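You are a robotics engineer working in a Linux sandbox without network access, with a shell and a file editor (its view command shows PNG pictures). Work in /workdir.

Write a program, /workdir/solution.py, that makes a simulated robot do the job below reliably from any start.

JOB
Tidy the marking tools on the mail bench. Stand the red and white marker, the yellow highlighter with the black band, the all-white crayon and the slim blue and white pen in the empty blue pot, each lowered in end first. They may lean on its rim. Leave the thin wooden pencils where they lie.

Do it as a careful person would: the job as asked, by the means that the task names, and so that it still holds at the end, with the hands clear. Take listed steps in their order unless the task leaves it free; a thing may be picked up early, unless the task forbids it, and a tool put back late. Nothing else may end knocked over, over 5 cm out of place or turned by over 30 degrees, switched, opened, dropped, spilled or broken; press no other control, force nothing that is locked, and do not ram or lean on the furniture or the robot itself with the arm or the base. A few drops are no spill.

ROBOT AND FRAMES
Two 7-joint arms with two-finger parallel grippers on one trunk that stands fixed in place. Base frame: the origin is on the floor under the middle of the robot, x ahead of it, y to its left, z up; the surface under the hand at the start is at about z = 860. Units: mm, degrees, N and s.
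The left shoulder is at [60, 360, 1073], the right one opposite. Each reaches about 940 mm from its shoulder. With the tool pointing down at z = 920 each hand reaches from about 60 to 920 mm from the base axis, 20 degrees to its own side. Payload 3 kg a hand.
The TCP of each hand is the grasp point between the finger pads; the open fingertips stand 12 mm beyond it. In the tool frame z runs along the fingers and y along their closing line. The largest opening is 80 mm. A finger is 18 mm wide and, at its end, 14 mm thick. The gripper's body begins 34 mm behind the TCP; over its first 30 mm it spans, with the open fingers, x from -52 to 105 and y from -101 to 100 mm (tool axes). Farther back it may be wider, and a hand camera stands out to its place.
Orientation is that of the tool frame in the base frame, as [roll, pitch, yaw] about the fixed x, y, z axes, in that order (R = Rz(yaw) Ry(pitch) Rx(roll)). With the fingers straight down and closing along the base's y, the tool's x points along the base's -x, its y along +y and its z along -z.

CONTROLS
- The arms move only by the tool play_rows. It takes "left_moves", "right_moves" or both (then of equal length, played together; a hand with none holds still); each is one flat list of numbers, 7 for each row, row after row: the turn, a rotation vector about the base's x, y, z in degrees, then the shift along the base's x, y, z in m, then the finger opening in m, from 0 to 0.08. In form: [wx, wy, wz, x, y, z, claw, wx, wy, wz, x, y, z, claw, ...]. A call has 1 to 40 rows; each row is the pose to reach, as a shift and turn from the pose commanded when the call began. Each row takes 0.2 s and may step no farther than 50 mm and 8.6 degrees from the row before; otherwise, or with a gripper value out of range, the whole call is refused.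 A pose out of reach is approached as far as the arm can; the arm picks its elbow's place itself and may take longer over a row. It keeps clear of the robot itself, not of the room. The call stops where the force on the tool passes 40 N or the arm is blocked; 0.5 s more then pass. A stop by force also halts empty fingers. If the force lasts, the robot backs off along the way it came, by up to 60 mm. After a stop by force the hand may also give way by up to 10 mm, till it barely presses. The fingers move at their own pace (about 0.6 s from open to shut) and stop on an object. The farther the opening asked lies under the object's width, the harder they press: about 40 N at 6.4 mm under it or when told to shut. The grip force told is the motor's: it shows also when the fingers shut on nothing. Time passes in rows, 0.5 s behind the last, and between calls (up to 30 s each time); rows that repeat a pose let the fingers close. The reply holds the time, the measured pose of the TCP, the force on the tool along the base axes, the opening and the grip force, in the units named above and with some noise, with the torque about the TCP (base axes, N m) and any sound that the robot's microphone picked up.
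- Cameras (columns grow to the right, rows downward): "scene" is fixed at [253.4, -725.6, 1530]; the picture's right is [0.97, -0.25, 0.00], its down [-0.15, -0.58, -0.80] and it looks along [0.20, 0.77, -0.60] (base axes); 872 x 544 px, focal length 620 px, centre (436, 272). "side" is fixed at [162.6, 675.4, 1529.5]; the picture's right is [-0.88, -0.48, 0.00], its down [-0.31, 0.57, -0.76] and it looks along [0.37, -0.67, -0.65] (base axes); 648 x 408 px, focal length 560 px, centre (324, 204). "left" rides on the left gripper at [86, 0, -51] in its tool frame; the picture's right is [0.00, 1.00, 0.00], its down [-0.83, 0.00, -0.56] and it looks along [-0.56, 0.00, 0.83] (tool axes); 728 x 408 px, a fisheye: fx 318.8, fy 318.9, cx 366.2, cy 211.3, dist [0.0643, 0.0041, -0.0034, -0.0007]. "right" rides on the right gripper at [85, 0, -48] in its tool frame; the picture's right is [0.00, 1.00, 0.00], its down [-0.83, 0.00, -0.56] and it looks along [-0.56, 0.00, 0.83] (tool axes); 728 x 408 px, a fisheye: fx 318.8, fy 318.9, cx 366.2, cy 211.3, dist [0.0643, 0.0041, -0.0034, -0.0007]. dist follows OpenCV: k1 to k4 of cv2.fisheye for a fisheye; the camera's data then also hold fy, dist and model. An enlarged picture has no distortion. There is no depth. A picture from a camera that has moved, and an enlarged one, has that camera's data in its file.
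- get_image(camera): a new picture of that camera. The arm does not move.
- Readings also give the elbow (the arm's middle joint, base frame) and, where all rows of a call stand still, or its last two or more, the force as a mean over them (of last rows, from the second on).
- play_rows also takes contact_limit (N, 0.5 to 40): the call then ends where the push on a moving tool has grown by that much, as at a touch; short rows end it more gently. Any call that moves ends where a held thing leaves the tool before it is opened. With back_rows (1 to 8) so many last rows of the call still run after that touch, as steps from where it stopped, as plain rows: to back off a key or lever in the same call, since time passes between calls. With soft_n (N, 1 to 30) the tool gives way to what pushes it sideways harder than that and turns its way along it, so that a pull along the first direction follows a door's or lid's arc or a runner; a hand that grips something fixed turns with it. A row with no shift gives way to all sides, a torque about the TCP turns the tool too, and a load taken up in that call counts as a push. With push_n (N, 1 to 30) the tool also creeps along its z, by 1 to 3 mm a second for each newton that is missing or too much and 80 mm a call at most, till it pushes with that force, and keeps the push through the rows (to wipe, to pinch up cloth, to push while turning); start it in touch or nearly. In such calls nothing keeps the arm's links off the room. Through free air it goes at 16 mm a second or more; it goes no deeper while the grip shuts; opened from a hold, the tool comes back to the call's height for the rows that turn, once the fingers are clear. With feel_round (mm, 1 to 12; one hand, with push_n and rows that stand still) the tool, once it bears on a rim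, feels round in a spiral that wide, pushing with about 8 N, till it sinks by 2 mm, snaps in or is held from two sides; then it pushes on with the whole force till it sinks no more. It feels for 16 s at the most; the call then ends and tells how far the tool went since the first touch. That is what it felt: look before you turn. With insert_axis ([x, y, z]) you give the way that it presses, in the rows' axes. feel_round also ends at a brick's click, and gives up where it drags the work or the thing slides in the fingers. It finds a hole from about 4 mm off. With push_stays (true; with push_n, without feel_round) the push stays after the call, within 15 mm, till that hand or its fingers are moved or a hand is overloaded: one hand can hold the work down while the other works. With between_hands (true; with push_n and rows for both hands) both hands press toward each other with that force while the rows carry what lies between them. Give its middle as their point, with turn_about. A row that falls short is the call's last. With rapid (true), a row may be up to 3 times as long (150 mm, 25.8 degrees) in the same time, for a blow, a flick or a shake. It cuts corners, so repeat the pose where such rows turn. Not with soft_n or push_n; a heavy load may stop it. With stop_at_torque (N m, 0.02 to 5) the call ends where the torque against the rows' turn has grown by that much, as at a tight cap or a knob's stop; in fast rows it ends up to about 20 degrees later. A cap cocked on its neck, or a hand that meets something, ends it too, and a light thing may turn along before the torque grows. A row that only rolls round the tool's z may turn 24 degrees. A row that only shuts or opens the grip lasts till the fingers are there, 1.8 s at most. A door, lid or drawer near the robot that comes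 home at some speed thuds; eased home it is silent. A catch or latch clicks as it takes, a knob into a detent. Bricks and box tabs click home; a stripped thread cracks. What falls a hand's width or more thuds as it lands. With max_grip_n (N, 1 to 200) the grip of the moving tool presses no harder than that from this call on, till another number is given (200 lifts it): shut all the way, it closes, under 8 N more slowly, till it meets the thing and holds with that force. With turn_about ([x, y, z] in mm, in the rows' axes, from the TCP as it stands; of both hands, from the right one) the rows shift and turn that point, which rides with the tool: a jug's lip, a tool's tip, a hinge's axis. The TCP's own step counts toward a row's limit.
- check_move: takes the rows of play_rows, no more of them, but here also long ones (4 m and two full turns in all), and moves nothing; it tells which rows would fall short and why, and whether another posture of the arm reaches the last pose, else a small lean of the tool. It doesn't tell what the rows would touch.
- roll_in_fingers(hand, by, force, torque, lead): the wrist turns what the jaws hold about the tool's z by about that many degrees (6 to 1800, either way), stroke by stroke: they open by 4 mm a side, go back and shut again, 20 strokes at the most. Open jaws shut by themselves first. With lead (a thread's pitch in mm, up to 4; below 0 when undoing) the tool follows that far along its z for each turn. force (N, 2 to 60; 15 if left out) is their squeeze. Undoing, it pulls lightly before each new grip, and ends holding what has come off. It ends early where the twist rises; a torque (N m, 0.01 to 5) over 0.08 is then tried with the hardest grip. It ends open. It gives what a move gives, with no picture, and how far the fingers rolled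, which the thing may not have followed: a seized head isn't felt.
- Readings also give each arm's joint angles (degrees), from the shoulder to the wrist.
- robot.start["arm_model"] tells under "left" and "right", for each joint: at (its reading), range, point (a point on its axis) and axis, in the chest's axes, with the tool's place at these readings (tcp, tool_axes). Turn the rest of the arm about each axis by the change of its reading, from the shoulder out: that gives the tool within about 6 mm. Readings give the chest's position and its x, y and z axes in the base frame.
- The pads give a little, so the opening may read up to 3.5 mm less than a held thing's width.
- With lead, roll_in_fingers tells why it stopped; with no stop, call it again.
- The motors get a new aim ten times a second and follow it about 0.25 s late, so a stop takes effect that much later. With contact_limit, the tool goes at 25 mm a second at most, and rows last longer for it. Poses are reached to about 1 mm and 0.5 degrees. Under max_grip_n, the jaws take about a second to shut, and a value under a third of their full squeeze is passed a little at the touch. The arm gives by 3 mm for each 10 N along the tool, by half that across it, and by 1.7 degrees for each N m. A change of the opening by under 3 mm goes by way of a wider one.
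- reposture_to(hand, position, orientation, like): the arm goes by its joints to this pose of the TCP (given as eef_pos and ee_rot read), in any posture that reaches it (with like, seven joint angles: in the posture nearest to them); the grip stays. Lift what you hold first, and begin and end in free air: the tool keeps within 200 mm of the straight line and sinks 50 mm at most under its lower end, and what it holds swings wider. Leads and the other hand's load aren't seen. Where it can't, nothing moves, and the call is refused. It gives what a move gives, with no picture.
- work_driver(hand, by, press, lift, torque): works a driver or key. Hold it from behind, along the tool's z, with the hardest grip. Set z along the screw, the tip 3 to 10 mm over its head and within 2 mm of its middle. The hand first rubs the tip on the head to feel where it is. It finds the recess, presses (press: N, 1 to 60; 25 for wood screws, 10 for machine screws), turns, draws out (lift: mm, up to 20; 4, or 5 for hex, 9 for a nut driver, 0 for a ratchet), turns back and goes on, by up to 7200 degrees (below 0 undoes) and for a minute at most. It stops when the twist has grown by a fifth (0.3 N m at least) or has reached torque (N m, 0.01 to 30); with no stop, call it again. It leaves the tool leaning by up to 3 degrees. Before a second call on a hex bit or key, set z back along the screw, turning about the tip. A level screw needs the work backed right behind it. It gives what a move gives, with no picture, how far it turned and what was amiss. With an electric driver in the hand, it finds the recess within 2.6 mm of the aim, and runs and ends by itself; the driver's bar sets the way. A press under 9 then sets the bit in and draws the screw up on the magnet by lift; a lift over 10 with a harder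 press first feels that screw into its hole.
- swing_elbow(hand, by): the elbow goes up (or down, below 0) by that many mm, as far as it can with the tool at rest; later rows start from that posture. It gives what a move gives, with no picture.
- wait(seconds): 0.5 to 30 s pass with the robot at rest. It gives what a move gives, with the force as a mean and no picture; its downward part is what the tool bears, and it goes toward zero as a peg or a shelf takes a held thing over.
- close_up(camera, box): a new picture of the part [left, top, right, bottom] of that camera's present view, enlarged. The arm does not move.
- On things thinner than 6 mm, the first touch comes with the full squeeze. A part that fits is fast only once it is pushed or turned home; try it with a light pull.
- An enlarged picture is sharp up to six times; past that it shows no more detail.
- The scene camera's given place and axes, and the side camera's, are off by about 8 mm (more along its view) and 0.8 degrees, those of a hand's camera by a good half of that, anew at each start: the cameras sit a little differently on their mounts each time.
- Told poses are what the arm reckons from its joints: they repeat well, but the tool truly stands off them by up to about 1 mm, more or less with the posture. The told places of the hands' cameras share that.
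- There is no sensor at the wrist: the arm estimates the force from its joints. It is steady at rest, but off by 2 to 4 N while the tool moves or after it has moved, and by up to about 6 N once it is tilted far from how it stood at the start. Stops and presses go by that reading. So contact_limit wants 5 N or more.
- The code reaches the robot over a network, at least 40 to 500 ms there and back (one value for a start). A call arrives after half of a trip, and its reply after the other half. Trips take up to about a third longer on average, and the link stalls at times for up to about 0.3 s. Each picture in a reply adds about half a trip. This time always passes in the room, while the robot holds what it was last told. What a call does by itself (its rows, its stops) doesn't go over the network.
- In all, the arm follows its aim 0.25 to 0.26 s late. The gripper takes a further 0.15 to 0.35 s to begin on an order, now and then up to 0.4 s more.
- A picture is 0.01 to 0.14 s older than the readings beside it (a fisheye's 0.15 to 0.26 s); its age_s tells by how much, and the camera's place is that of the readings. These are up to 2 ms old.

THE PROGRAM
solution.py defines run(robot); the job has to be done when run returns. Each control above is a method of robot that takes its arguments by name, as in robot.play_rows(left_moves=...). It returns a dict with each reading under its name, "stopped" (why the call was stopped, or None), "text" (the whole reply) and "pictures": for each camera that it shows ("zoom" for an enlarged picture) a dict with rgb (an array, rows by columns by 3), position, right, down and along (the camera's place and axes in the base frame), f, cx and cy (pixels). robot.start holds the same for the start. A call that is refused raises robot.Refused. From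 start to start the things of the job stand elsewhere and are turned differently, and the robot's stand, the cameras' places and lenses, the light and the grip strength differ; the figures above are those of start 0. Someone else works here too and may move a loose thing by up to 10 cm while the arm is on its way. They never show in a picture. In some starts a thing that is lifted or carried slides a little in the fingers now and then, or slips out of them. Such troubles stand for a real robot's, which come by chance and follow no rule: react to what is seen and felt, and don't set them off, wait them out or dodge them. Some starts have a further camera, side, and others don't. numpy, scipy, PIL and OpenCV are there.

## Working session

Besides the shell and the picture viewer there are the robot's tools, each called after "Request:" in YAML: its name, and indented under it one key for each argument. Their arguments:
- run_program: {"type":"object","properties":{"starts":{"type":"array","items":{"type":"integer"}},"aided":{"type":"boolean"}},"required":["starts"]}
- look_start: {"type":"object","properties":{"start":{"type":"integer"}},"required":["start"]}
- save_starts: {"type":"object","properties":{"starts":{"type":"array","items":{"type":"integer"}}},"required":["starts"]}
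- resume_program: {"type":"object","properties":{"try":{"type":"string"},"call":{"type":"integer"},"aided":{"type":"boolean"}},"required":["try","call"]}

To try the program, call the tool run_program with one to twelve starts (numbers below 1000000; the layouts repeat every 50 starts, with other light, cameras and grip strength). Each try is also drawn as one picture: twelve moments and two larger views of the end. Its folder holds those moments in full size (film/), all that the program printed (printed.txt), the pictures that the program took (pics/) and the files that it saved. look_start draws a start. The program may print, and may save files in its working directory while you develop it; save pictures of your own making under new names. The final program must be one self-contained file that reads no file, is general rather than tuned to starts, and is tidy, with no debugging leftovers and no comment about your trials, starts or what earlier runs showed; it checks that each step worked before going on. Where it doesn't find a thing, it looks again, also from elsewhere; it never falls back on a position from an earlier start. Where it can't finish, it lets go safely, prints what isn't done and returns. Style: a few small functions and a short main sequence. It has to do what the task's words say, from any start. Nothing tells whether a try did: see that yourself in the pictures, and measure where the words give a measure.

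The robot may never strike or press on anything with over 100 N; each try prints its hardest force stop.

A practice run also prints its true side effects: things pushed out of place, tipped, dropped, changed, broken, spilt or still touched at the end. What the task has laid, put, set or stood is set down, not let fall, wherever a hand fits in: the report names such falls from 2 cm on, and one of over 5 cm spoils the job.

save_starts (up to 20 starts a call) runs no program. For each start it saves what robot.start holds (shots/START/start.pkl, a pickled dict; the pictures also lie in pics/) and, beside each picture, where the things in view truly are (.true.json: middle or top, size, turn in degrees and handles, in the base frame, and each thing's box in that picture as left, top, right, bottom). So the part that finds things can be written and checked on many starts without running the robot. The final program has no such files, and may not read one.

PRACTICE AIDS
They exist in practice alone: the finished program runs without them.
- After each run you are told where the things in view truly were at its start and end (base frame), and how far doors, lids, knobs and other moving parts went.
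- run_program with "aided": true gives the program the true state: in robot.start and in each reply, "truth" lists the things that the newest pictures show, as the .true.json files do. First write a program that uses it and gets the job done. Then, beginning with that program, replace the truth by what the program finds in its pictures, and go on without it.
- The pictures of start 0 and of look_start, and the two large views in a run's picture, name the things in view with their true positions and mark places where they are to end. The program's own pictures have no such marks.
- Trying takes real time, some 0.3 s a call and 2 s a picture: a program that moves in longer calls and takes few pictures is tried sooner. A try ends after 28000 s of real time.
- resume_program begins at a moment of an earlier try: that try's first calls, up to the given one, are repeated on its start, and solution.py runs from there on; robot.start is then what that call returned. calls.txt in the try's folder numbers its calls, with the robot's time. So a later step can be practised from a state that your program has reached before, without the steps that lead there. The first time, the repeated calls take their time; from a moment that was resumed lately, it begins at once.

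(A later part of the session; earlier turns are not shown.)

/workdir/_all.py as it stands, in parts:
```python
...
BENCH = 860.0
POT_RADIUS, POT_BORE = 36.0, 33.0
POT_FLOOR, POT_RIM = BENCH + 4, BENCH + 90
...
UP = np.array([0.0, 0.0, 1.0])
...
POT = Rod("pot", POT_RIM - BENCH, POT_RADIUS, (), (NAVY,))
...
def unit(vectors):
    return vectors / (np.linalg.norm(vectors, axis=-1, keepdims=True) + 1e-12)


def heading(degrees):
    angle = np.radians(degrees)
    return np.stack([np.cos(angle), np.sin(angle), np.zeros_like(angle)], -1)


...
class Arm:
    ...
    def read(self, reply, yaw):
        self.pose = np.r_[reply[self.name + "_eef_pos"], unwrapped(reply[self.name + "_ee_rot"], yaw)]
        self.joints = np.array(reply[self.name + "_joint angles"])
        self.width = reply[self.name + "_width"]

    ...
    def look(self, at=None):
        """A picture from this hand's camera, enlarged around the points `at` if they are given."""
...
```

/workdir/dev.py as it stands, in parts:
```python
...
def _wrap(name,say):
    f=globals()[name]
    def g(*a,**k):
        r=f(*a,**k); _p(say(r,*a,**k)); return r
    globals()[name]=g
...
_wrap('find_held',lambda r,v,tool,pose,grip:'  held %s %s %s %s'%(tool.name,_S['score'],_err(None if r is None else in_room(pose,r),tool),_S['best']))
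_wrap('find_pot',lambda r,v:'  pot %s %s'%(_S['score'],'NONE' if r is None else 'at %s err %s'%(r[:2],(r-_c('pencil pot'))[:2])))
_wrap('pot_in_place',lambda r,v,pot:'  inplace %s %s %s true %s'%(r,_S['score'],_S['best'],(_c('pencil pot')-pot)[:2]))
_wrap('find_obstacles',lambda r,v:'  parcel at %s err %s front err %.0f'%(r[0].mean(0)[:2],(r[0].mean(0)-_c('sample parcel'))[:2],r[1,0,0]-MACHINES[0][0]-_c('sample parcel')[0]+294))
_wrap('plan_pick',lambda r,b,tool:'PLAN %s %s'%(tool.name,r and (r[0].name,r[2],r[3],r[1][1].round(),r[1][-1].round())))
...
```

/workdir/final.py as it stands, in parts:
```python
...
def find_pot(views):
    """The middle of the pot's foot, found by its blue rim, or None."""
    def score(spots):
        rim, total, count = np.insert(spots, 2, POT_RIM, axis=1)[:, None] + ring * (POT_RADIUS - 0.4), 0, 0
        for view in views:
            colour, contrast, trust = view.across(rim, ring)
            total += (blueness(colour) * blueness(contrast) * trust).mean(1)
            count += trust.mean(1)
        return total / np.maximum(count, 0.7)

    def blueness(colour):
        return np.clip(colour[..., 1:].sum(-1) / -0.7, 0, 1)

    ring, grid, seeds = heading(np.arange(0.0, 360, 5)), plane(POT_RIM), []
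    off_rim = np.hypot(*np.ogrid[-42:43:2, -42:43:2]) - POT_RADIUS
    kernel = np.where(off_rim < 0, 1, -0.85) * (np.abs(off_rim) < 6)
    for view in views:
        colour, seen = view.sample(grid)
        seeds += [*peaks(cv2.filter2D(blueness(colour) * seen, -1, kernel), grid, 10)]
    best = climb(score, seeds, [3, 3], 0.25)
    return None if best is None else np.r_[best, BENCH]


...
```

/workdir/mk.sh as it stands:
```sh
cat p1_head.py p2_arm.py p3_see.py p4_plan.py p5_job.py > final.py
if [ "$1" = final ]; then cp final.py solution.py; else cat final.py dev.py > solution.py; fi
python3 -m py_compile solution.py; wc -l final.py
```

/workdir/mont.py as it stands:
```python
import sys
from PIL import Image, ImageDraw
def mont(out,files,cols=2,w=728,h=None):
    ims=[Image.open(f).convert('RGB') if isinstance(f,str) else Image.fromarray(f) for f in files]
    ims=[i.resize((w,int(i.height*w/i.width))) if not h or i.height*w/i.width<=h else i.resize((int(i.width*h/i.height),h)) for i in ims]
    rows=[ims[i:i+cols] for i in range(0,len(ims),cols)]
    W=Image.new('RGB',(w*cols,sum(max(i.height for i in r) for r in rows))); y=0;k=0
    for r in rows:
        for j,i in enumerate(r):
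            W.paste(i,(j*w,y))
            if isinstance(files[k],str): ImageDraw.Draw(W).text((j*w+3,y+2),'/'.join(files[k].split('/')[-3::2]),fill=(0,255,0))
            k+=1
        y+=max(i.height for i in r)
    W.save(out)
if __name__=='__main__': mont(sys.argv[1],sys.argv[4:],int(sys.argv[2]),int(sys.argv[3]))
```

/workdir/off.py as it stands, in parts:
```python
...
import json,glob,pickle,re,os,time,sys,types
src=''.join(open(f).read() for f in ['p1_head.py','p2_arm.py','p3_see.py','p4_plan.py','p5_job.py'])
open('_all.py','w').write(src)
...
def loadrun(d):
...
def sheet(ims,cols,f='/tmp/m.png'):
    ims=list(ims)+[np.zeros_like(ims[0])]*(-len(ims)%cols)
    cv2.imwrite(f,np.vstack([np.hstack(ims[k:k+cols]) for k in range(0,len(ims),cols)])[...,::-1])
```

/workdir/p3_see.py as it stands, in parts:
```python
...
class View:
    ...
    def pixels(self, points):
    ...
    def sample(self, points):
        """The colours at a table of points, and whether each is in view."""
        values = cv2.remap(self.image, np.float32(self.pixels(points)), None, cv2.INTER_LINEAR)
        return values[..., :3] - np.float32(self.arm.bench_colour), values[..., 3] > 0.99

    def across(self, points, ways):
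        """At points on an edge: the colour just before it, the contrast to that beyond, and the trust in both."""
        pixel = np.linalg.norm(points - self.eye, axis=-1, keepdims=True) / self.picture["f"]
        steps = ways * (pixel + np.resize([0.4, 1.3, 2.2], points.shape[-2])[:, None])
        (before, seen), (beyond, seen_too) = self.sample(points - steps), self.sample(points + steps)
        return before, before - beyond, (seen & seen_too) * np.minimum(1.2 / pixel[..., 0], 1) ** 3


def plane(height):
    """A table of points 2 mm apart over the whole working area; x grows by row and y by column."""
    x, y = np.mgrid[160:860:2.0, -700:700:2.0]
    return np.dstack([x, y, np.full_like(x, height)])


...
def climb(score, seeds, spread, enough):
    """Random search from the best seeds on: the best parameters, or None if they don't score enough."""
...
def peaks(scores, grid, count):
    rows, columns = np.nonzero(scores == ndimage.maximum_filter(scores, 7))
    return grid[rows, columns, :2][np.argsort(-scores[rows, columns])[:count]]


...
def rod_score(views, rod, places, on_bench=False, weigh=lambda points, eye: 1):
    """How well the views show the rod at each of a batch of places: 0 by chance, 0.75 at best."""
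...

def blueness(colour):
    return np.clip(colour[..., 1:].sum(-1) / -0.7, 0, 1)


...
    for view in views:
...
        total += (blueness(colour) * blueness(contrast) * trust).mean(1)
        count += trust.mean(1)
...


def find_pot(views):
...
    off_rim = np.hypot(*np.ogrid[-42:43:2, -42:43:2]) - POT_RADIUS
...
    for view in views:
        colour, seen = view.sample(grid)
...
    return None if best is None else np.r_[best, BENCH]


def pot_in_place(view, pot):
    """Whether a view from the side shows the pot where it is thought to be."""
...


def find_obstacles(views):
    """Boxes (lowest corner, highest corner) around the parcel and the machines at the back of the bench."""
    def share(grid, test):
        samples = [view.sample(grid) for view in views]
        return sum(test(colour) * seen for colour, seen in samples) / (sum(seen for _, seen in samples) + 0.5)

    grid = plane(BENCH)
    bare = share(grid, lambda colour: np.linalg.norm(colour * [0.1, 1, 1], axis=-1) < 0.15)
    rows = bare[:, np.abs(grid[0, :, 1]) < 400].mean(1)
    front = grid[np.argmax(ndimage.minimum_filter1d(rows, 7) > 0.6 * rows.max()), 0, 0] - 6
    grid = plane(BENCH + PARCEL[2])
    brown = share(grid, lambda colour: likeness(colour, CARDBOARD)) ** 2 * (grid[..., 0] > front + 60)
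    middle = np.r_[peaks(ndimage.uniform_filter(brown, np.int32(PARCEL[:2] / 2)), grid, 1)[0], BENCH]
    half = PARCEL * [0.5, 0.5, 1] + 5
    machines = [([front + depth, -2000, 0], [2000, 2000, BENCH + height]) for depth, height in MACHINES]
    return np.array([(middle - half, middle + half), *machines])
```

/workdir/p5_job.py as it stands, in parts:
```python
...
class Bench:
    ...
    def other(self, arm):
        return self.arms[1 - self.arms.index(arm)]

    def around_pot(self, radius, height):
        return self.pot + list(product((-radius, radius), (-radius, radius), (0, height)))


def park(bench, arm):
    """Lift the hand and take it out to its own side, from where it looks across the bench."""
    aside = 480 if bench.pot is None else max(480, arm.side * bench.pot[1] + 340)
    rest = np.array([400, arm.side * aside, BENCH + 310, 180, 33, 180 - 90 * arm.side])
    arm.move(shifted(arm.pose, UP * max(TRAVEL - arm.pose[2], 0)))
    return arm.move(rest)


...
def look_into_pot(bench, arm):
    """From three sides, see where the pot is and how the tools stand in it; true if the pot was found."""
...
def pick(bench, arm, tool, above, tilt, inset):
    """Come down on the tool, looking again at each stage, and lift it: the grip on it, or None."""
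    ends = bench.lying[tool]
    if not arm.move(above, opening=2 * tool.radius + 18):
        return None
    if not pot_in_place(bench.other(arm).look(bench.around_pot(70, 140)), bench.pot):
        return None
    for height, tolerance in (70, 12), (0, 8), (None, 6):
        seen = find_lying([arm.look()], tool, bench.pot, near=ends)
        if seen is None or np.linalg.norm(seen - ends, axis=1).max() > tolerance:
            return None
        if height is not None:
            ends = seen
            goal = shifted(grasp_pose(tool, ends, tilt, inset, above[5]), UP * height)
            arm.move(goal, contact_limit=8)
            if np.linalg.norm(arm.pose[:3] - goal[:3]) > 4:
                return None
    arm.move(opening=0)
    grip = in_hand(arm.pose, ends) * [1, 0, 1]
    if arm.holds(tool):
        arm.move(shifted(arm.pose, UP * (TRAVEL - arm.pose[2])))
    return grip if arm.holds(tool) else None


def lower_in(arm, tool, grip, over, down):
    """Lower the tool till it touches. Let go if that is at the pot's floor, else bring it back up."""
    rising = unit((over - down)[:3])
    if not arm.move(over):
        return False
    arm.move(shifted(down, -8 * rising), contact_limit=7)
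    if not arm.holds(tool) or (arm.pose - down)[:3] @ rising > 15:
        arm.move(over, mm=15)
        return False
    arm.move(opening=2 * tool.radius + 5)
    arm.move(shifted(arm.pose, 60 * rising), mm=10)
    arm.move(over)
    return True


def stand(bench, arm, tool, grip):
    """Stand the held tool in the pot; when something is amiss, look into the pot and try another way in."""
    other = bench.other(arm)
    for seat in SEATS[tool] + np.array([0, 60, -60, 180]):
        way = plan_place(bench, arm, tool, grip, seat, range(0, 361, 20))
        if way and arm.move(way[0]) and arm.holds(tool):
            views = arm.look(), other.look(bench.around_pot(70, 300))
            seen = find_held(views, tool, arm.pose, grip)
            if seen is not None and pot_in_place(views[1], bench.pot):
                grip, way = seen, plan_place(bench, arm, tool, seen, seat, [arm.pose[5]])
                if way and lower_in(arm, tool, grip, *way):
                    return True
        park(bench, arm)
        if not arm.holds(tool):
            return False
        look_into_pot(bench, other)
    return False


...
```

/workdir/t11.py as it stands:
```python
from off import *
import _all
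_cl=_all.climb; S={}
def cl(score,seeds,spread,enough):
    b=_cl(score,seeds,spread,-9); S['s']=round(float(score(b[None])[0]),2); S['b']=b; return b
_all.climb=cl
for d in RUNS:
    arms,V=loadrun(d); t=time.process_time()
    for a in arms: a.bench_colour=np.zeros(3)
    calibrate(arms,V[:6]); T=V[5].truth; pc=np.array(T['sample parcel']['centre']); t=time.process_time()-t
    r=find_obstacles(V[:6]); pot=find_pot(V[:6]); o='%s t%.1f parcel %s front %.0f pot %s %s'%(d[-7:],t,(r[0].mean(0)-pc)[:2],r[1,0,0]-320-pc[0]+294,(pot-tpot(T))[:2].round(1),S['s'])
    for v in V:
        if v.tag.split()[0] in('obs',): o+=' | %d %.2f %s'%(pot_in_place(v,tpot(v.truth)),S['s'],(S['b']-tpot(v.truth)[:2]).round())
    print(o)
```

```bash
cd /workdir && python3 - <<'EOF'
s=open('p3_see.py').read()
old=s[s.index("def find_pot("):s.index("def find_obstacles(")]
new='''def blueness(colour):
    return np.clip(colour[..., 1:].sum(-1) / -0.7, 0, 1)


def pot_score(views, spots):
    """How well the views show the pot's blue rim and dark wall at each of a batch of spots."""
    places = np.insert(spots, 2, BENCH, axis=1)[:, None] + np.outer([0, POT.length], UP)
    ring, total, count = heading(np.arange(0.0, 360, 5)), 0, 0
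    for view in views:
        colour, contrast, trust = view.across(places[:, 1:] + ring * (POT_RADIUS - 0.4), ring)
        total += (blueness(colour) * blueness(contrast) * trust).mean(1)
        count += trust.mean(1)
    return total / np.maximum(count, 0.7) + rod_score(views, POT, places, True)


def find_pot(views):
    """The middle of the pot's foot, or None."""
    grid, seeds = plane(POT_RIM), []
    off_rim = np.hypot(*np.ogrid[-42:43:2, -42:43:2]) - POT_RADIUS
    ring = np.where(off_rim < 0, 1, -0.85) * (np.abs(off_rim) < 6)
    for view in views:
        colour, seen = view.sample(grid)
        seeds += [*peaks(cv2.filter2D(blueness(colour) * seen, -1, ring), grid, 10)]
    best = climb(lambda spots: pot_score(views, spots), seeds, [3, 3], 0.3)
    return None if best is None else np.r_[best, BENCH]


def pot_in_place(view, pot):
    """Whether a view from the side shows the pot where it is thought to be."""
    seen = find_pot([view])
    return seen is not None and np.linalg.norm(np.cross(seen - pot, unit(pot - view.eye))) < 7


'''
open('p3_see.py','w').write(s.replace(old,new))
EOF
sed -i "s/S\['b'\].round())/(S['b']-tpot(v.truth)[:2]).round())/" t11.py; python3 t11.py
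```

```text
_start1 t2.0 parcel [-4.  2.] front 0 pot [ 0.8 -0.4] 0.86 | 1 0.72 [-2. -0.] | 1 0.50 [0. 2.] | 1 0.56 [-2.  0.]
_start4 t2.6 parcel [-2.  6.] front 0 pot [1.5 1.8] 0.86 | 1 0.78 [-4. 17.] | 1 0.68 [-1.  1.] | 1 0.61 [-4. 16.] | 1 0.55 [-4. 16.]
_start5 t2.2 parcel [-6.  4.] front -2 pot [-0.6  0.3] 0.85 | 1 0.71 [-1.  2.] | 1 0.62 [-2.  2.] | 1 0.49 [-2.  5.] | 1 0.43 [-1.  4.]
_start6 t2.2 parcel [-4.  2.] front -2 pot [-1. -1.] 0.82 | 1 0.76 [-0.  1.] | 1 0.69 [-0.  1.] | 1 0.58 [-2. -2.] | 1 0.41 [-2.  2.]
_start7 t2.2 parcel [-4.  4.] front 0 pot [ 0.3 -1.3] 0.92 | 1 0.66 [-3. -3.] | 1 0.56 [-2. -5.] | 1 0.53 [-2. -4.]
_start8 t1.9 parcel [-4.  4.] front -2 pot [-0.7  0.2] 0.89 | 1 0.67 [-3. -0.] | 1 0.64 [-4.  6.] | 1 0.69 [-2.  2.] | 1 0.44 [-2.  1.]
_start9 t2.4 parcel [-4.  2.] front -2 pot [-0.8  0.4] 0.83 | 1 0.68 [-2. -1.] | 1 0.71 [-2.  2.] | 1 0.62 [-2.  1.] | 1 0.20 [-4. -7.]
start10 t2.1 parcel [-4.  4.] front -2 pot [-0.9  0.9] 0.87 | 1 0.86 [ 0. -1.] | 1 0.60 [-3. -5.] | 1 0.39 [-3.  1.]
```

```bash
cd /workdir && python3 - <<'EOF'
s=open('p3_see.py').read()
old=s[s.index("def pot_in_place("):s.index("def find_obstacles(")]
new='''def pot_has_moved(view, pot):
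    """Whether a view from the side shows the pot elsewhere than it is thought to be."""
    seen = find_pot([view])
    return seen is not None and np.linalg.norm(np.cross(seen - pot, unit(pot - view.eye))) > 10


'''
s=s.replace(old,new).replace("seeds, [3, 3], 0.3)","seeds, [3, 3], 0.25)")
open('p3_see.py','w').write(s)
s=open('p5_job.py').read()
s=s.replace("BENCH + 310, 180, 33,","BENCH + 380, 180, 25,")
s=s.replace('''for''','''for''')
s=s.replace('''(0, height)))
''','''(0, height)))

    def watch(self, arm):
        """The other hand's view of the pot and of what hangs over it."""
        return self.other(arm).look(self.around_pot(130, 260))
''')
s=s.replace("if not pot_in_place(bench.other(arm).look(bench.around_pot(70, 140)), bench.pot):","if pot_has_moved(bench.watch(arm), bench.pot):")
s=s.replace("other.look(bench.around_pot(70, 300))","bench.watch(arm)").replace("and pot_in_place(views[1]","and not pot_has_moved(views[1]")
s=s.replace("def lower_in(arm,","def lower_in(bench, arm,").replace("lower_in(arm,","lower_in(bench, arm,")
s=s.replace("@ rising > 15:","@ rising > 15 or pot_has_moved(bench.watch(arm), bench.pot):")
s=s.replace("    other = bench.other(arm)\n","").replace("look_into_pot(bench, other)","look_into_pot(bench, bench.other(arm))")
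open('p5_job.py','w').write(s)
s=open('dev.py').read()
a=s.index("_wrap('pot_in_place'"); b=s.index("_wrap('find_obstacles'")
s=s[:a]+s[b:]
s=s.replace("'  pot %s %s'%(_S['score'],","'  pot%d %s %s'%(len(v),_S['score'],")
open('dev.py','w').write(s)
EOF
sh mk.sh
```

```text
723 final.py
```

Request:
run_program:
  starts: [1,5]
  aided: true

```text
start 1: the program ran to its end; ended at 341 s after 176 calls; force stops 2, the hardest at 40 N; side effects: none; picture: runs/006_start1/film.png
truly, at the start (base frame, mm): marker middle [502.0, -38.0, 868.0], turned -148.0 degrees; pencil pot middle [391.0, -145.0, 905.0], turned -179.0 degrees; highlighter middle [371.0, -283.0, 867.0], turned 69.0 degrees; lumber crayon middle [279.0, -128.0, 867.0], turned -87.0 degrees; pen middle [369.0, 168.0, 864.0], turned -25.0 degrees; sample parcel middle [550.0, -330.0, 895.0], turned -88.0 degrees; hole punch lever middle [827.0, 230.0, 1051.0], turned to -0.0 degrees (shut 0.0, open 36.0); heavy stapler lever middle [808.0, 23.0, 1043.0], turned to -0.0 degrees (shut 0.0, open 24.0); postal scale tare key middle [629.0, -385.0, 888.0], slid to -0.0 (shut 0.0, open 3.0); sign in a laminating pouch middle [570.0, 185.0, 860.0], turned 178.0 degrees; postage meter clear key middle [769.0, -487.0, 978.0], slid to -0.0 (shut 0.0, open 3.0); postage meter zero key middle [769.0, -514.0, 978.0], slid to -0.0 (shut 0.0, open 3.0); postal scale middle [723.0, -330.0, 882.0], turned -90.0 degrees; postage meter enter key middle [769.0, -541.0, 978.0], slid to -0.0 (shut 0.0, open 3.0); sealed letter middle [557.0, -623.0, 870.0], turned -88.0 degrees; sealed letter middle [557.0, -619.0, 866.0], turned -90.0 degrees
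truly, at the end (base frame, mm): marker middle [502.0, -38.0, 868.0], turned -148.0 degrees; pencil pot middle [391.0, -145.0, 905.0], turned -179.0 degrees; highlighter middle [371.0, -283.0, 867.0], turned 69.0 degrees; lumber crayon middle [279.0, -128.0, 867.0], turned -87.0 degrees; pen middle [369.0, 168.0, 864.0], turned -25.0 degrees; sample parcel middle [550.0, -330.0, 895.0], turned -88.0 degrees; bid middle [375.0, 670.0, 862.0], turned -176.0 degrees; sealed letter middle [557.0, -623.0, 870.0], turned -88.0 degrees; sealed letter middle [557.0, -619.0, 866.0], turned -90.0 degrees; postal scale tare key middle [629.0, -385.0, 888.0], slid to -0.0 (shut 0.0, open 3.0); sealed letter middle [557.0, -615.0, 862.0], turned -92.0 degrees; sign in a laminating pouch middle [570.0, 325.0, 861.0], turned -179.0 degrees
truly, parts that move: hole punch lever turns from 0 (shut) to 36 (open) degrees: -0 at the start, -0 to -0 on the way, -0 at the end; heavy stapler lever turns from 0 (shut) to 24 (open) degrees: -0 at the start, -0 to -0 on the way, -0 at the end; postal scale tare key slides from 0 (shut) to 3 (open) mm: -0 at the start, -0 to -0 on the way, -0 at the end; postage meter clear key slides from 0 (shut) to 3 (open) mm: -0 at the start, -0 to -0 on the way, -0 at the end; postage meter zero key slides from 0 (shut) to 3 (open) mm: -0 at the start, -0 to -0 on the way, -0 at the end; postage meter enter key slides from 0 (shut) to 3 (open) mm: -0 at the start, -0 to -0 on the way, -0 at the end; staple driver slides from -1 (shut) to 13 (open) mm: 0 at the start, 0 to 0 on the way, 0 at the end; laminator power switch turns from -12 (shut) to 12 (open) degrees: -12 at the start, -12 to -12 on the way, -12 at the end
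Not done: not seen standing in the pot: marker, highlighter, crayon, pen

start 5: the program ran to its end; ended at 665 s after 293 calls; force stops 0; side effects: none; picture: runs/006_start5/film.png
truly, at the start (base frame, mm): marker middle [339.0, -200.0, 868.0], turned 94.0 degrees; pencil pot middle [347.0, 136.0, 905.0], turned 151.0 degrees; highlighter middle [359.0, -353.0, 867.0], turned 58.0 degrees; lumber crayon middle [542.0, 80.0, 867.0], turned 98.0 degrees; pen middle [458.0, 303.0, 864.0], turned -40.0 degrees; sample parcel middle [600.0, -280.0, 895.0], turned -88.0 degrees; sign in a laminating pouch middle [620.0, 235.0, 860.0], turned 178.0 degrees; sign in a laminating pouch middle [620.0, 375.0, 861.0], turned -179.0 degrees; hole punch lever middle [878.0, 280.0, 1051.0], turned to -0.0 degrees (shut 0.0, open 36.0); postal scale tare key middle [679.0, -335.0, 888.0], slid to -0.0 (shut 0.0, open 3.0); heavy stapler lever middle [858.0, 73.0, 1043.0], turned to -0.0 degrees (shut 0.0, open 24.0)
truly, at the end (base frame, mm): marker middle [327.0, 136.0, 932.0], turned 174.0 degrees; pencil pot middle [348.0, 137.0, 905.0], turned 151.0 degrees; highlighter middle [368.0, 134.0, 931.0], turned -20.0 degrees; lumber crayon middle [336.0, 154.0, 922.0], turned 56.0 degrees; pen middle [350.0, 160.0, 930.0], turned 152.0 degrees; sealed letter middle [607.0, -573.0, 870.0], turned -88.0 degrees; sealed letter middle [607.0, -569.0, 866.0], turned -90.0 degrees; sealed letter middle [607.0, -565.0, 862.0], turned -92.0 degrees; contract middle [425.0, -710.0, 862.0], turned 177.0 degrees; sample parcel middle [600.0, -280.0, 895.0], turned -88.0 degrees; bid middle [425.0, 720.0, 862.0], turned -176.0 degrees
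truly, parts that move: hole punch lever turns from 0 (shut) to 36 (open) degrees: -0 at the start, -0 to -0 on the way, -0 at the end; postal scale tare key slides from 0 (shut) to 3 (open) mm: -0 at the start, -0 to -0 on the way, -0 at the end; heavy stapler lever turns from 0 (shut) to 24 (open) degrees: -0 at the start, -0 to -0 on the way, -0 at the end; laminator power switch turns from -12 (shut) to 12 (open) degrees: -12 at the start, -12 to -12 on the way, -12 at the end; staple driver slides from -1 (shut) to 13 (open) mm: 0 at the start, 0 to 0 on the way, 0 at the end; punch pins slides from -1 (shut) to 14 (open) mm: 0 at the start, 0 to 0 on the way, 0 at the end; postage meter clear key slides from 0 (shut) to 3 (open) mm: -0 at the start, -0 to -0 on the way, -0 at the end; postage meter zero key slides from 0 (shut) to 3 (open) mm: -0 at the start, -0 to -0 on the way, -0 at the end
```

```bash
cd /workdir; head -22 runs/006_start1/trace.txt | cut -c1-250; echo; cut -c1-170 runs/006_start5/trace.txt | grep -v -e "stop: .*changed by" -e "short in lower_in" | head -75
```

```text
[22 40s] calibrate [(array([ -9.1, -16.4, 127.2,   0.1,   0.5,  -0.1]), [5.01, 0.17, 0.29]), (array([  6.5, -26.7, 106.5,   0.3,   0.1,  -0.3]), [4.98, 0.16, 0.3])]
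[22 40s]   pot8 0.19 NONE
[22 40s]   parcel at [ 520. -318.] err [-30.  12.] front err 58
[44 86s]   pot8 0.16 NONE
[44 86s]   parcel at [774. 282.] err [224. 612.] front err 46
[51 101s]       stop: stopped in row 13 (left hand): the force on the tool passed its limit at 40 N (the readings are from after the []
[51 101s]       move fell short in survey left [ 618.7  134.7 1146.2  180.5  -32.5  171.9] off [-10.   33.9   6.2   0.5   1.5  11.9] [  1.4  39.2  32.1  53.3  -7.4 122.3  22.4] w 80.0
[66 128s]   pot8 0.16 NONE
[66 128s]   parcel at [ 522. -344.] err [-28. -14.] front err 62
[73 144s]       stop: stopped in row 11 (left hand): the arm was blocked (hand on something outside); the commanded pose is now the  []
[73 144s]       move fell short in survey left [ 621.4  270.7 1146.   180.5  -31.6  184.7] off [-23.6  77.4   6.    0.5   2.4  24.7] [-20.7  29.4  38.3  70.9  -5.9 114.9  22.3] w 80.0
[83 162s]       stop: stopped in row 11 (right hand): the arm was blocked; the commanded pose is now the measured one []
[83 162s]       move fell short in survey right [ 619.2 -187.8 1147.2  180.2  -31.9  174. ] off [-25.8 -81.1   7.2   0.2   2.1 -26. ] [-15.8  35.6  45.2  65.   -7.5 115.9  33.9] w 80.0
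[85 168s]       move fell short in survey right [ 469.2 -288.  1149.3  180.4  -20.1  269.9] off [ -5.8  -1.3 -10.7   0.4  -0.1  -0.1] [-25.4 -29.7  37.  131.6  -2.7  75.2 -81.7] w 80.0
[88 172s]   pot8 0.12 NONE
[88 172s]   parcel at [ 772. -274.] err [222.  56.] front err 64
[110 214s]   pot8 0.18 NONE
[110 214s]   parcel at [ 742. -272.] err [192.  58.] front err 44
[117 228s]       stop: stopped in row 7 (left hand): the force on the tool passed its limit at 40 N (the readings are from after the  []
[117 228s]       move fell short in survey left [ 619.8  278.2 1162.8  180.6  -28.9  212. ] off [-47.2 145.3  22.8   0.6   5.1  52. ] [-131.8  -29.6  116.8   79.    36.7  114.    20.9] w 80.0
[127 248s]       stop: stopped in row 7 (right hand): the arm was blocked (hand on something outside); the commanded pose is now the  []
[127 248s]       move fell short in survey right [ 610.4 -313.8 1154.2  179.8  -28.9  148.5] off [ -56.6 -146.7   14.2   -0.2    5.1  -51.5] [-131.5  -28.5  114.6   82.6   33.9  112.9   16.5] w 80.0

[22 40s] calibrate [(array([ 5. , -3.5,  6.4,  0.3,  0.2,  0.4]), [4.87, 0.19, 0.33]), (array([-2.7,  4.2,  1.3,  0. , -0. ,  0. ]), [5.07, 0.18, 0.35])]
[22 40s]   pot8 0.78 at [346.5 135.7] err [-0.5 -0.3]
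[22 40s]   parcel at [ 598. -276.] err [-2.  4.] front err -2
[22 40s]   lying marker 0.46 at [ 338.4 -199.4  868. ] err [-0.6  0.6  0. ]
[22 40s]   lying highlighter 0.49 at [ 359.5 -352.5  867.5] err [0.5 0.5 0.5]
[22 40s]   lying crayon 0.4 at [540.9  81.5 867. ] err [-1.1  1.5  0. ]
[22 40s]   lying pen 0.53 at [456.9 302.4 864.5] err [-1.1 -0.6  0.5]
[31 80s]   pot3 0.88 at [346.6 135.7] err [-0.4 -0.3]
[32 80s] PLAN marker ('right', 45, 20, array([ 335., -150.,  875.,  180.,  -45.,  273.]), array([322., 117., 979., 193.,  48., 270.]))
[34 87s]   pot1 0.73 at [345.4 139.9] err [-1.6  3.9]
[35 87s]   lying near marker 0.54 at [ 337.  -199.9  868. ] err [-2.   0.1  0. ]
[37 94s]   lying near marker 0.52 at [ 337.3 -199.8  868. ] err [-1.7  0.2  0. ]
[39 98s]   lying near marker 0.46 at [ 337.5 -198.7  868. ] err [-1.5  1.3  0. ]
[41 102s]   pick ok w 12.3
[42 102s]   place (array([322., 117., 979., 193.,  48., 270.]), 'room 12.9', 'gap 6.6')
[45 106s]   held marker 0.4 at [ 307.8  123.2 1079.1] err [0.8 3.2 1.1] [-2.3  1.3  2.  -0.2]
[45 106s]   pot1 0.73 at [345.4 140. ] err [-1.6  4. ]
[46 106s]   place (array([323., 114., 979., 194.,  46., 279.]), 'room 13.2', 'gap 6.6')
[49 114s]   lower FAILED
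[60 141s]   pot3 0.88 at [346.6 135.7] err [-0.4 -0.3]
[61 141s]   place (array([343., 100., 978., 182.,  55., 262.]), 'room 13.1', 'gap 6.6')
[64 146s]   held marker 0.41 at [ 340.9   94.1 1077.3] err [0.9 3.1 1.3] [-0.   1.6  0.3  0.1]
[64 146s]   pot1 0.72 at [346. 140.] err [-1.  4.]
[65 146s]   place (array([344.,  99., 978., 182.,  54., 263.]), 'room 13.2', 'gap 6.6')
[68 154s]   lower FAILED
[79 181s]   pot3 0.89 at [346.4 136. ] err [-0.6 -0. ]
[80 181s]   place (array([322., 140., 981., 190.,  39., 267.]), 'room 13.9', 'gap 6.6')
[83 186s]   held marker 0.37 at [ 312.5  162.4 1078.9] err [0.5 2.4 0.9] [-0.8  0.8 -0.3 -1. ]
[83 186s]   pot1 0.69 at [345.4 142. ] err [-1.6  6. ]
[84 186s]   place (array([324., 140., 980., 189.,  39., 273.]), 'room 13.4', 'gap 6.6')
[87 195s]   pot1 0.44 at [345.4 141.4] err [-1.6  5.4]
[90 201s]   lower ok
[98 221s]   pot3 0.83 at [346.5 136.4] err [-0.5  0.4]
[98 221s]   standing marker 0.31 at [325.8 133.1 932.3] err [-0.2 -0.9  0.3] [-11.7  -4.8 -23.   -2.9   1.4   1. ]
[98 221s] tidy marker ok
[99 221s] PLAN highlighter ('right', 45, 20, array([ 386., -311.,  875.,  180.,  -45.,  238.]), array([358., 106., 979., 185.,  52., 283.]))
[101 229s]   pot1 0.59 at [345.6 140.3] err [-1.4  4.3]
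[102 229s]   lying near highlighter 0.56 at [ 358.9 -352.   867.5] err [-0.1  1.   0.5]
[104 236s]   lying near highlighter 0.51 at [ 359.2 -351.5  867.5] err [0.2 1.5 0.5]
[106 240s]   lying near highlighter 0.47 at [ 359.6 -350.2  867.5] err [0.6 2.8 0.5]
[108 244s]   pick ok w 11.6
[109 244s]   place (array([358., 106., 979., 185.,  52., 283.]), 'room 14.6', 'gap 6.7')
[112 248s]   held highlighter 0.34 at [ 354.   102.6 1078.9] err [ 0.   1.6 -0.1] [0.2 1.1 2.1 0.9]
[112 248s]   pot1 0.61 at [345.6 140.3] err [-1.4  4.3]
[113 248s]   place (array([359., 105., 981., 185.,  51., 287.]), 'room 15.4', 'gap 6.7')
[116 256s]   lower FAILED
[127 283s]   pot3 0.8 at [346.4 136. ] err [-0.6  0. ]
[127 283s]   standing marker 0.31 at [325.6 134.2 931.8] err [-0.4  0.2 -0.2] [-12.   -2.5 -23.3  -1.7   0.9   1. ]
[128 283s]   place (array([372., 126., 981., 166.,  45., 250.]), 'room 14.2', 'gap 6.3')
[131 289s]   held highlighter 0.35 at [ 390.2  129.8 1079.7] err [0.2 2.8 1.7] [-2.2  1.1  0.2 -1.7]
[131 289s]   pot1 0.6 at [345.6 140. ] err [-1.4  4. ]
[132 289s]   place (array([370., 125., 980., 166.,  45., 241.]), 'room 12.8', 'gap 6.3')
[135 298s]   pot1 0.37 at [345.8 140.5] err [-1.2  4.5]
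[138 304s]   lower ok
[147 326s]   pot3 0.65 at [346.5 136.5] err [-0.5  0.5]
[147 326s]   standing marker 0.29 at [325.9 133.7 933. ] err [-0.1 -0.3  1. ] [-12.1  -3.5 -22.8  -2.7   2.    1. ]
[147 326s]   standing highlighter 0.22 at [365.8 134.3 932.4] err [-1.2  1.3  1.4] [ 6.6  4.2 22.7 -3.9  2.4  1. ]
[147 326s] tidy highlighter ok
[148 326s] PLAN crayon ('left', 45, 12, array([534., 128., 875., 180., -45., 278.]), array([343., 156., 969., 185.,  43.,  64.]))
[151 337s]   pot1 0.36 at [346.7 134.3] err [-0.3 -1.7]
[152 337s]   lying near crayon 0.43 at [541.2  80.9 867. ] err [-0.8  0.9  0. ]
[154 344s]   lying near crayon -0.04 NONE [543.   74.4 104.5]
[154 344s]   pick FAILED w 32.0
[158 354s] tidy crayon FAILED
[180 394s]   pot8 0.49 at [346.6 135.4] err [-0.4 -0.6]
[180 394s]   parcel at [ 596. -276.] err [-4.  4.] front err -2
[180 394s]   lying marker -0.01 NONE [ 248.7 -754.7   60.1]
[180 394s]   lying highlighter 0.05 NONE [297.2 701.9 269.4]
[180 394s]   lying crayon 0.41 at [476.4  88.2 867. ] err [0.4 1.2 1. ]
[180 394s]   lying pen 0.53 at [457.1 302.6 864.5] err [-0.9 -0.4  0.5]
[189 430s]   pot3 0.64 at [346.6 135.9] err [-0.4 -0.1]
[189 430s]   standing marker 0.31 at [325.8 134.  931.7] err [-0.2  0.  -0.3] [-11.4  -2.6 -23.3  -1.7   0.9   1. ]
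[189 430s]   standing highlighter 0.2 at [365.4 133.2 930.8] err [-1.6  0.2 -0.2] [ 4.7  2.4 22.9 -4.3  1.   1. ]
[190 430s] PLAN crayon ('left', 45, 12, array([480.,  41., 875., 180., -45.,  94.]), array([353., 166., 967., 188.,  50.,  66.]))
[192 437s]   pot1 0.32 at [346.4 132.7] err [-0.6 -3.3]
```

```bash
cd /workdir && ls runs/006_start1/film | tr '\n' ' '; grep -A1 "changed by" runs/006_start5/trace.txt | grep short | cut -c1-200 | head -14;  python3 mont.py /tmp/m.png 2 700 $(ls runs/006_start1/film/* | tail -2) $(ls runs/006_start1/film/* | sed -n '4,5p')
```

```text
00_0s.png 01_18s.png 02_47s.png 03_67s.png 04_89s.png 05_109s.png 06_140s.png 07_164s.png 08_200s.png 09_237s.png 10_302s.png 11_341s.png [48 112s]       move fell short in lower_in right [ 307.9  110.5 1067.3  193.4   46.6  279.1] off [-16.5  -3.5  96.1  -0.3   0.2  -0.3] [  57.1  -11.6   10.   142.7   83.8   11.8 -104.1] w 12.3
[67 152s]       move fell short in lower_in right [ 339.8   85.2 1066.3  182.1   54.5  263.2] off [ -4.2 -15.3  96.3  -0.4   0.1  -0.3] [  58.5  -12.7    2.   142.9  100.5   16.9 -114.1] w 12.3
[86 195s]       move fell short in lower_in right [322.6 139.5 982.4 188.8  38.7 272.4] off [-2.1  0.9 10.2 -0.1 -0.1 -0.3] [ 44.4   4.4  24.7 136.1  79.9   4.7 -99.2] w 12.3
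[115 254s]       move fell short in lower_in right [ 356.3   93.4 1067.5  185.4   50.8  287.2] off [ -2.5 -12.4  94.8   0.3  -0.2   0.2] [126.6 -33.2 -71.2 144.1  29.1  13.7 -82.7] w 11.4
[134 298s]       move fell short in lower_in right [369.8 125.7 981.5 166.   44.2 240.5] off [ 1.3  0.6  9.7 -0.1 -0.3 -0. ] [117.2   9.6 -57.9 133.2 101.1  20.8 -96.5] w 11.6
[206 466s]       move fell short in lower_in left [351.3 164.7 967.9 189.1  49.7  72.7] off [ 0.7 -0.4  8.6 -0.1  0.  -0.1] [  18.3  -14.6   -5.8  155.8   51.2   67.8 -131.6] w 13.9
[280 638s]       move fell short in lower_in left [365.1 171.3 979.5 168.3  44.2  43.4] off [-0.4  0.6  8.3  0.2 -0.   0.3] [  35.2  -17.3  -22.2  154.4   42.2   63.5 -144. ] w 6.6
```

View /tmp/m.png

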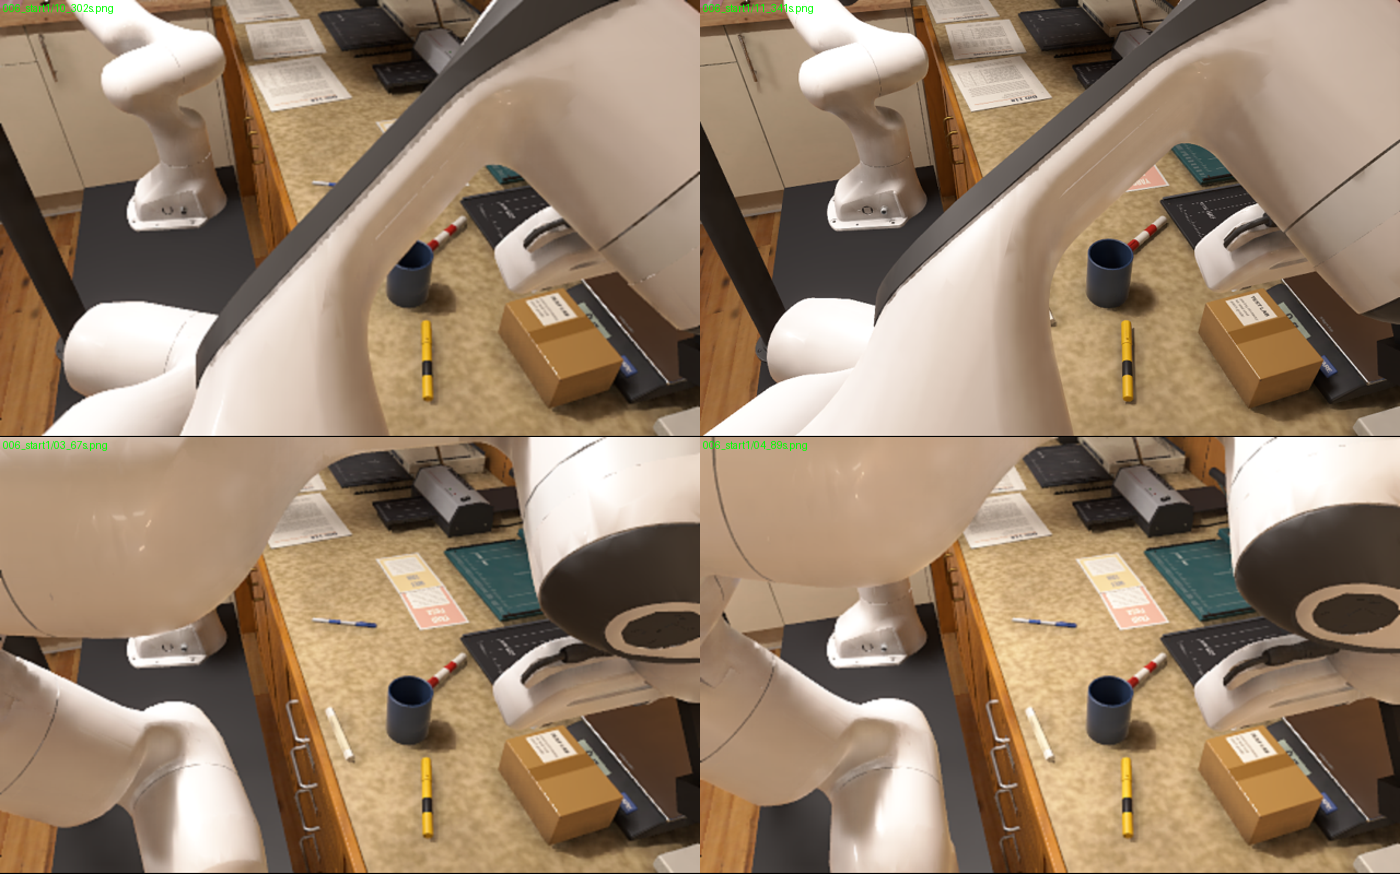

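```bash
cd /workdir && cat > t12.py <<'EOF'
from off import *
ims=[]
for d,k in(('runs/004_start6',1),('runs/004_start8',3),('runs/004_start1',0),('runs/004_start9',0)):
    arms,V=loadrun(d); v=[v for v in V if v.tag.startswith('held')][k]; e=V[5].truth['sample parcel']['centre'][0]-294
    im=np.uint8(255*(v.picture['rgb']/255)**.6)
    for dx,z,c in((555,1300,(0,255,0)),(555,1400,(0,255,255)),(750,860,(255,0,255))):
        for p in v.pixels(np.array([[e+dx,y,z] for y in range(-1500,1500,40)],float)): cv2.circle(im,tuple(int(x) for x in p),1,c,-1)
    ims.append(im[::-1,::-1])
sheet(ims,2)
EOF
python3 t12.py
```

```text
(no output)
```

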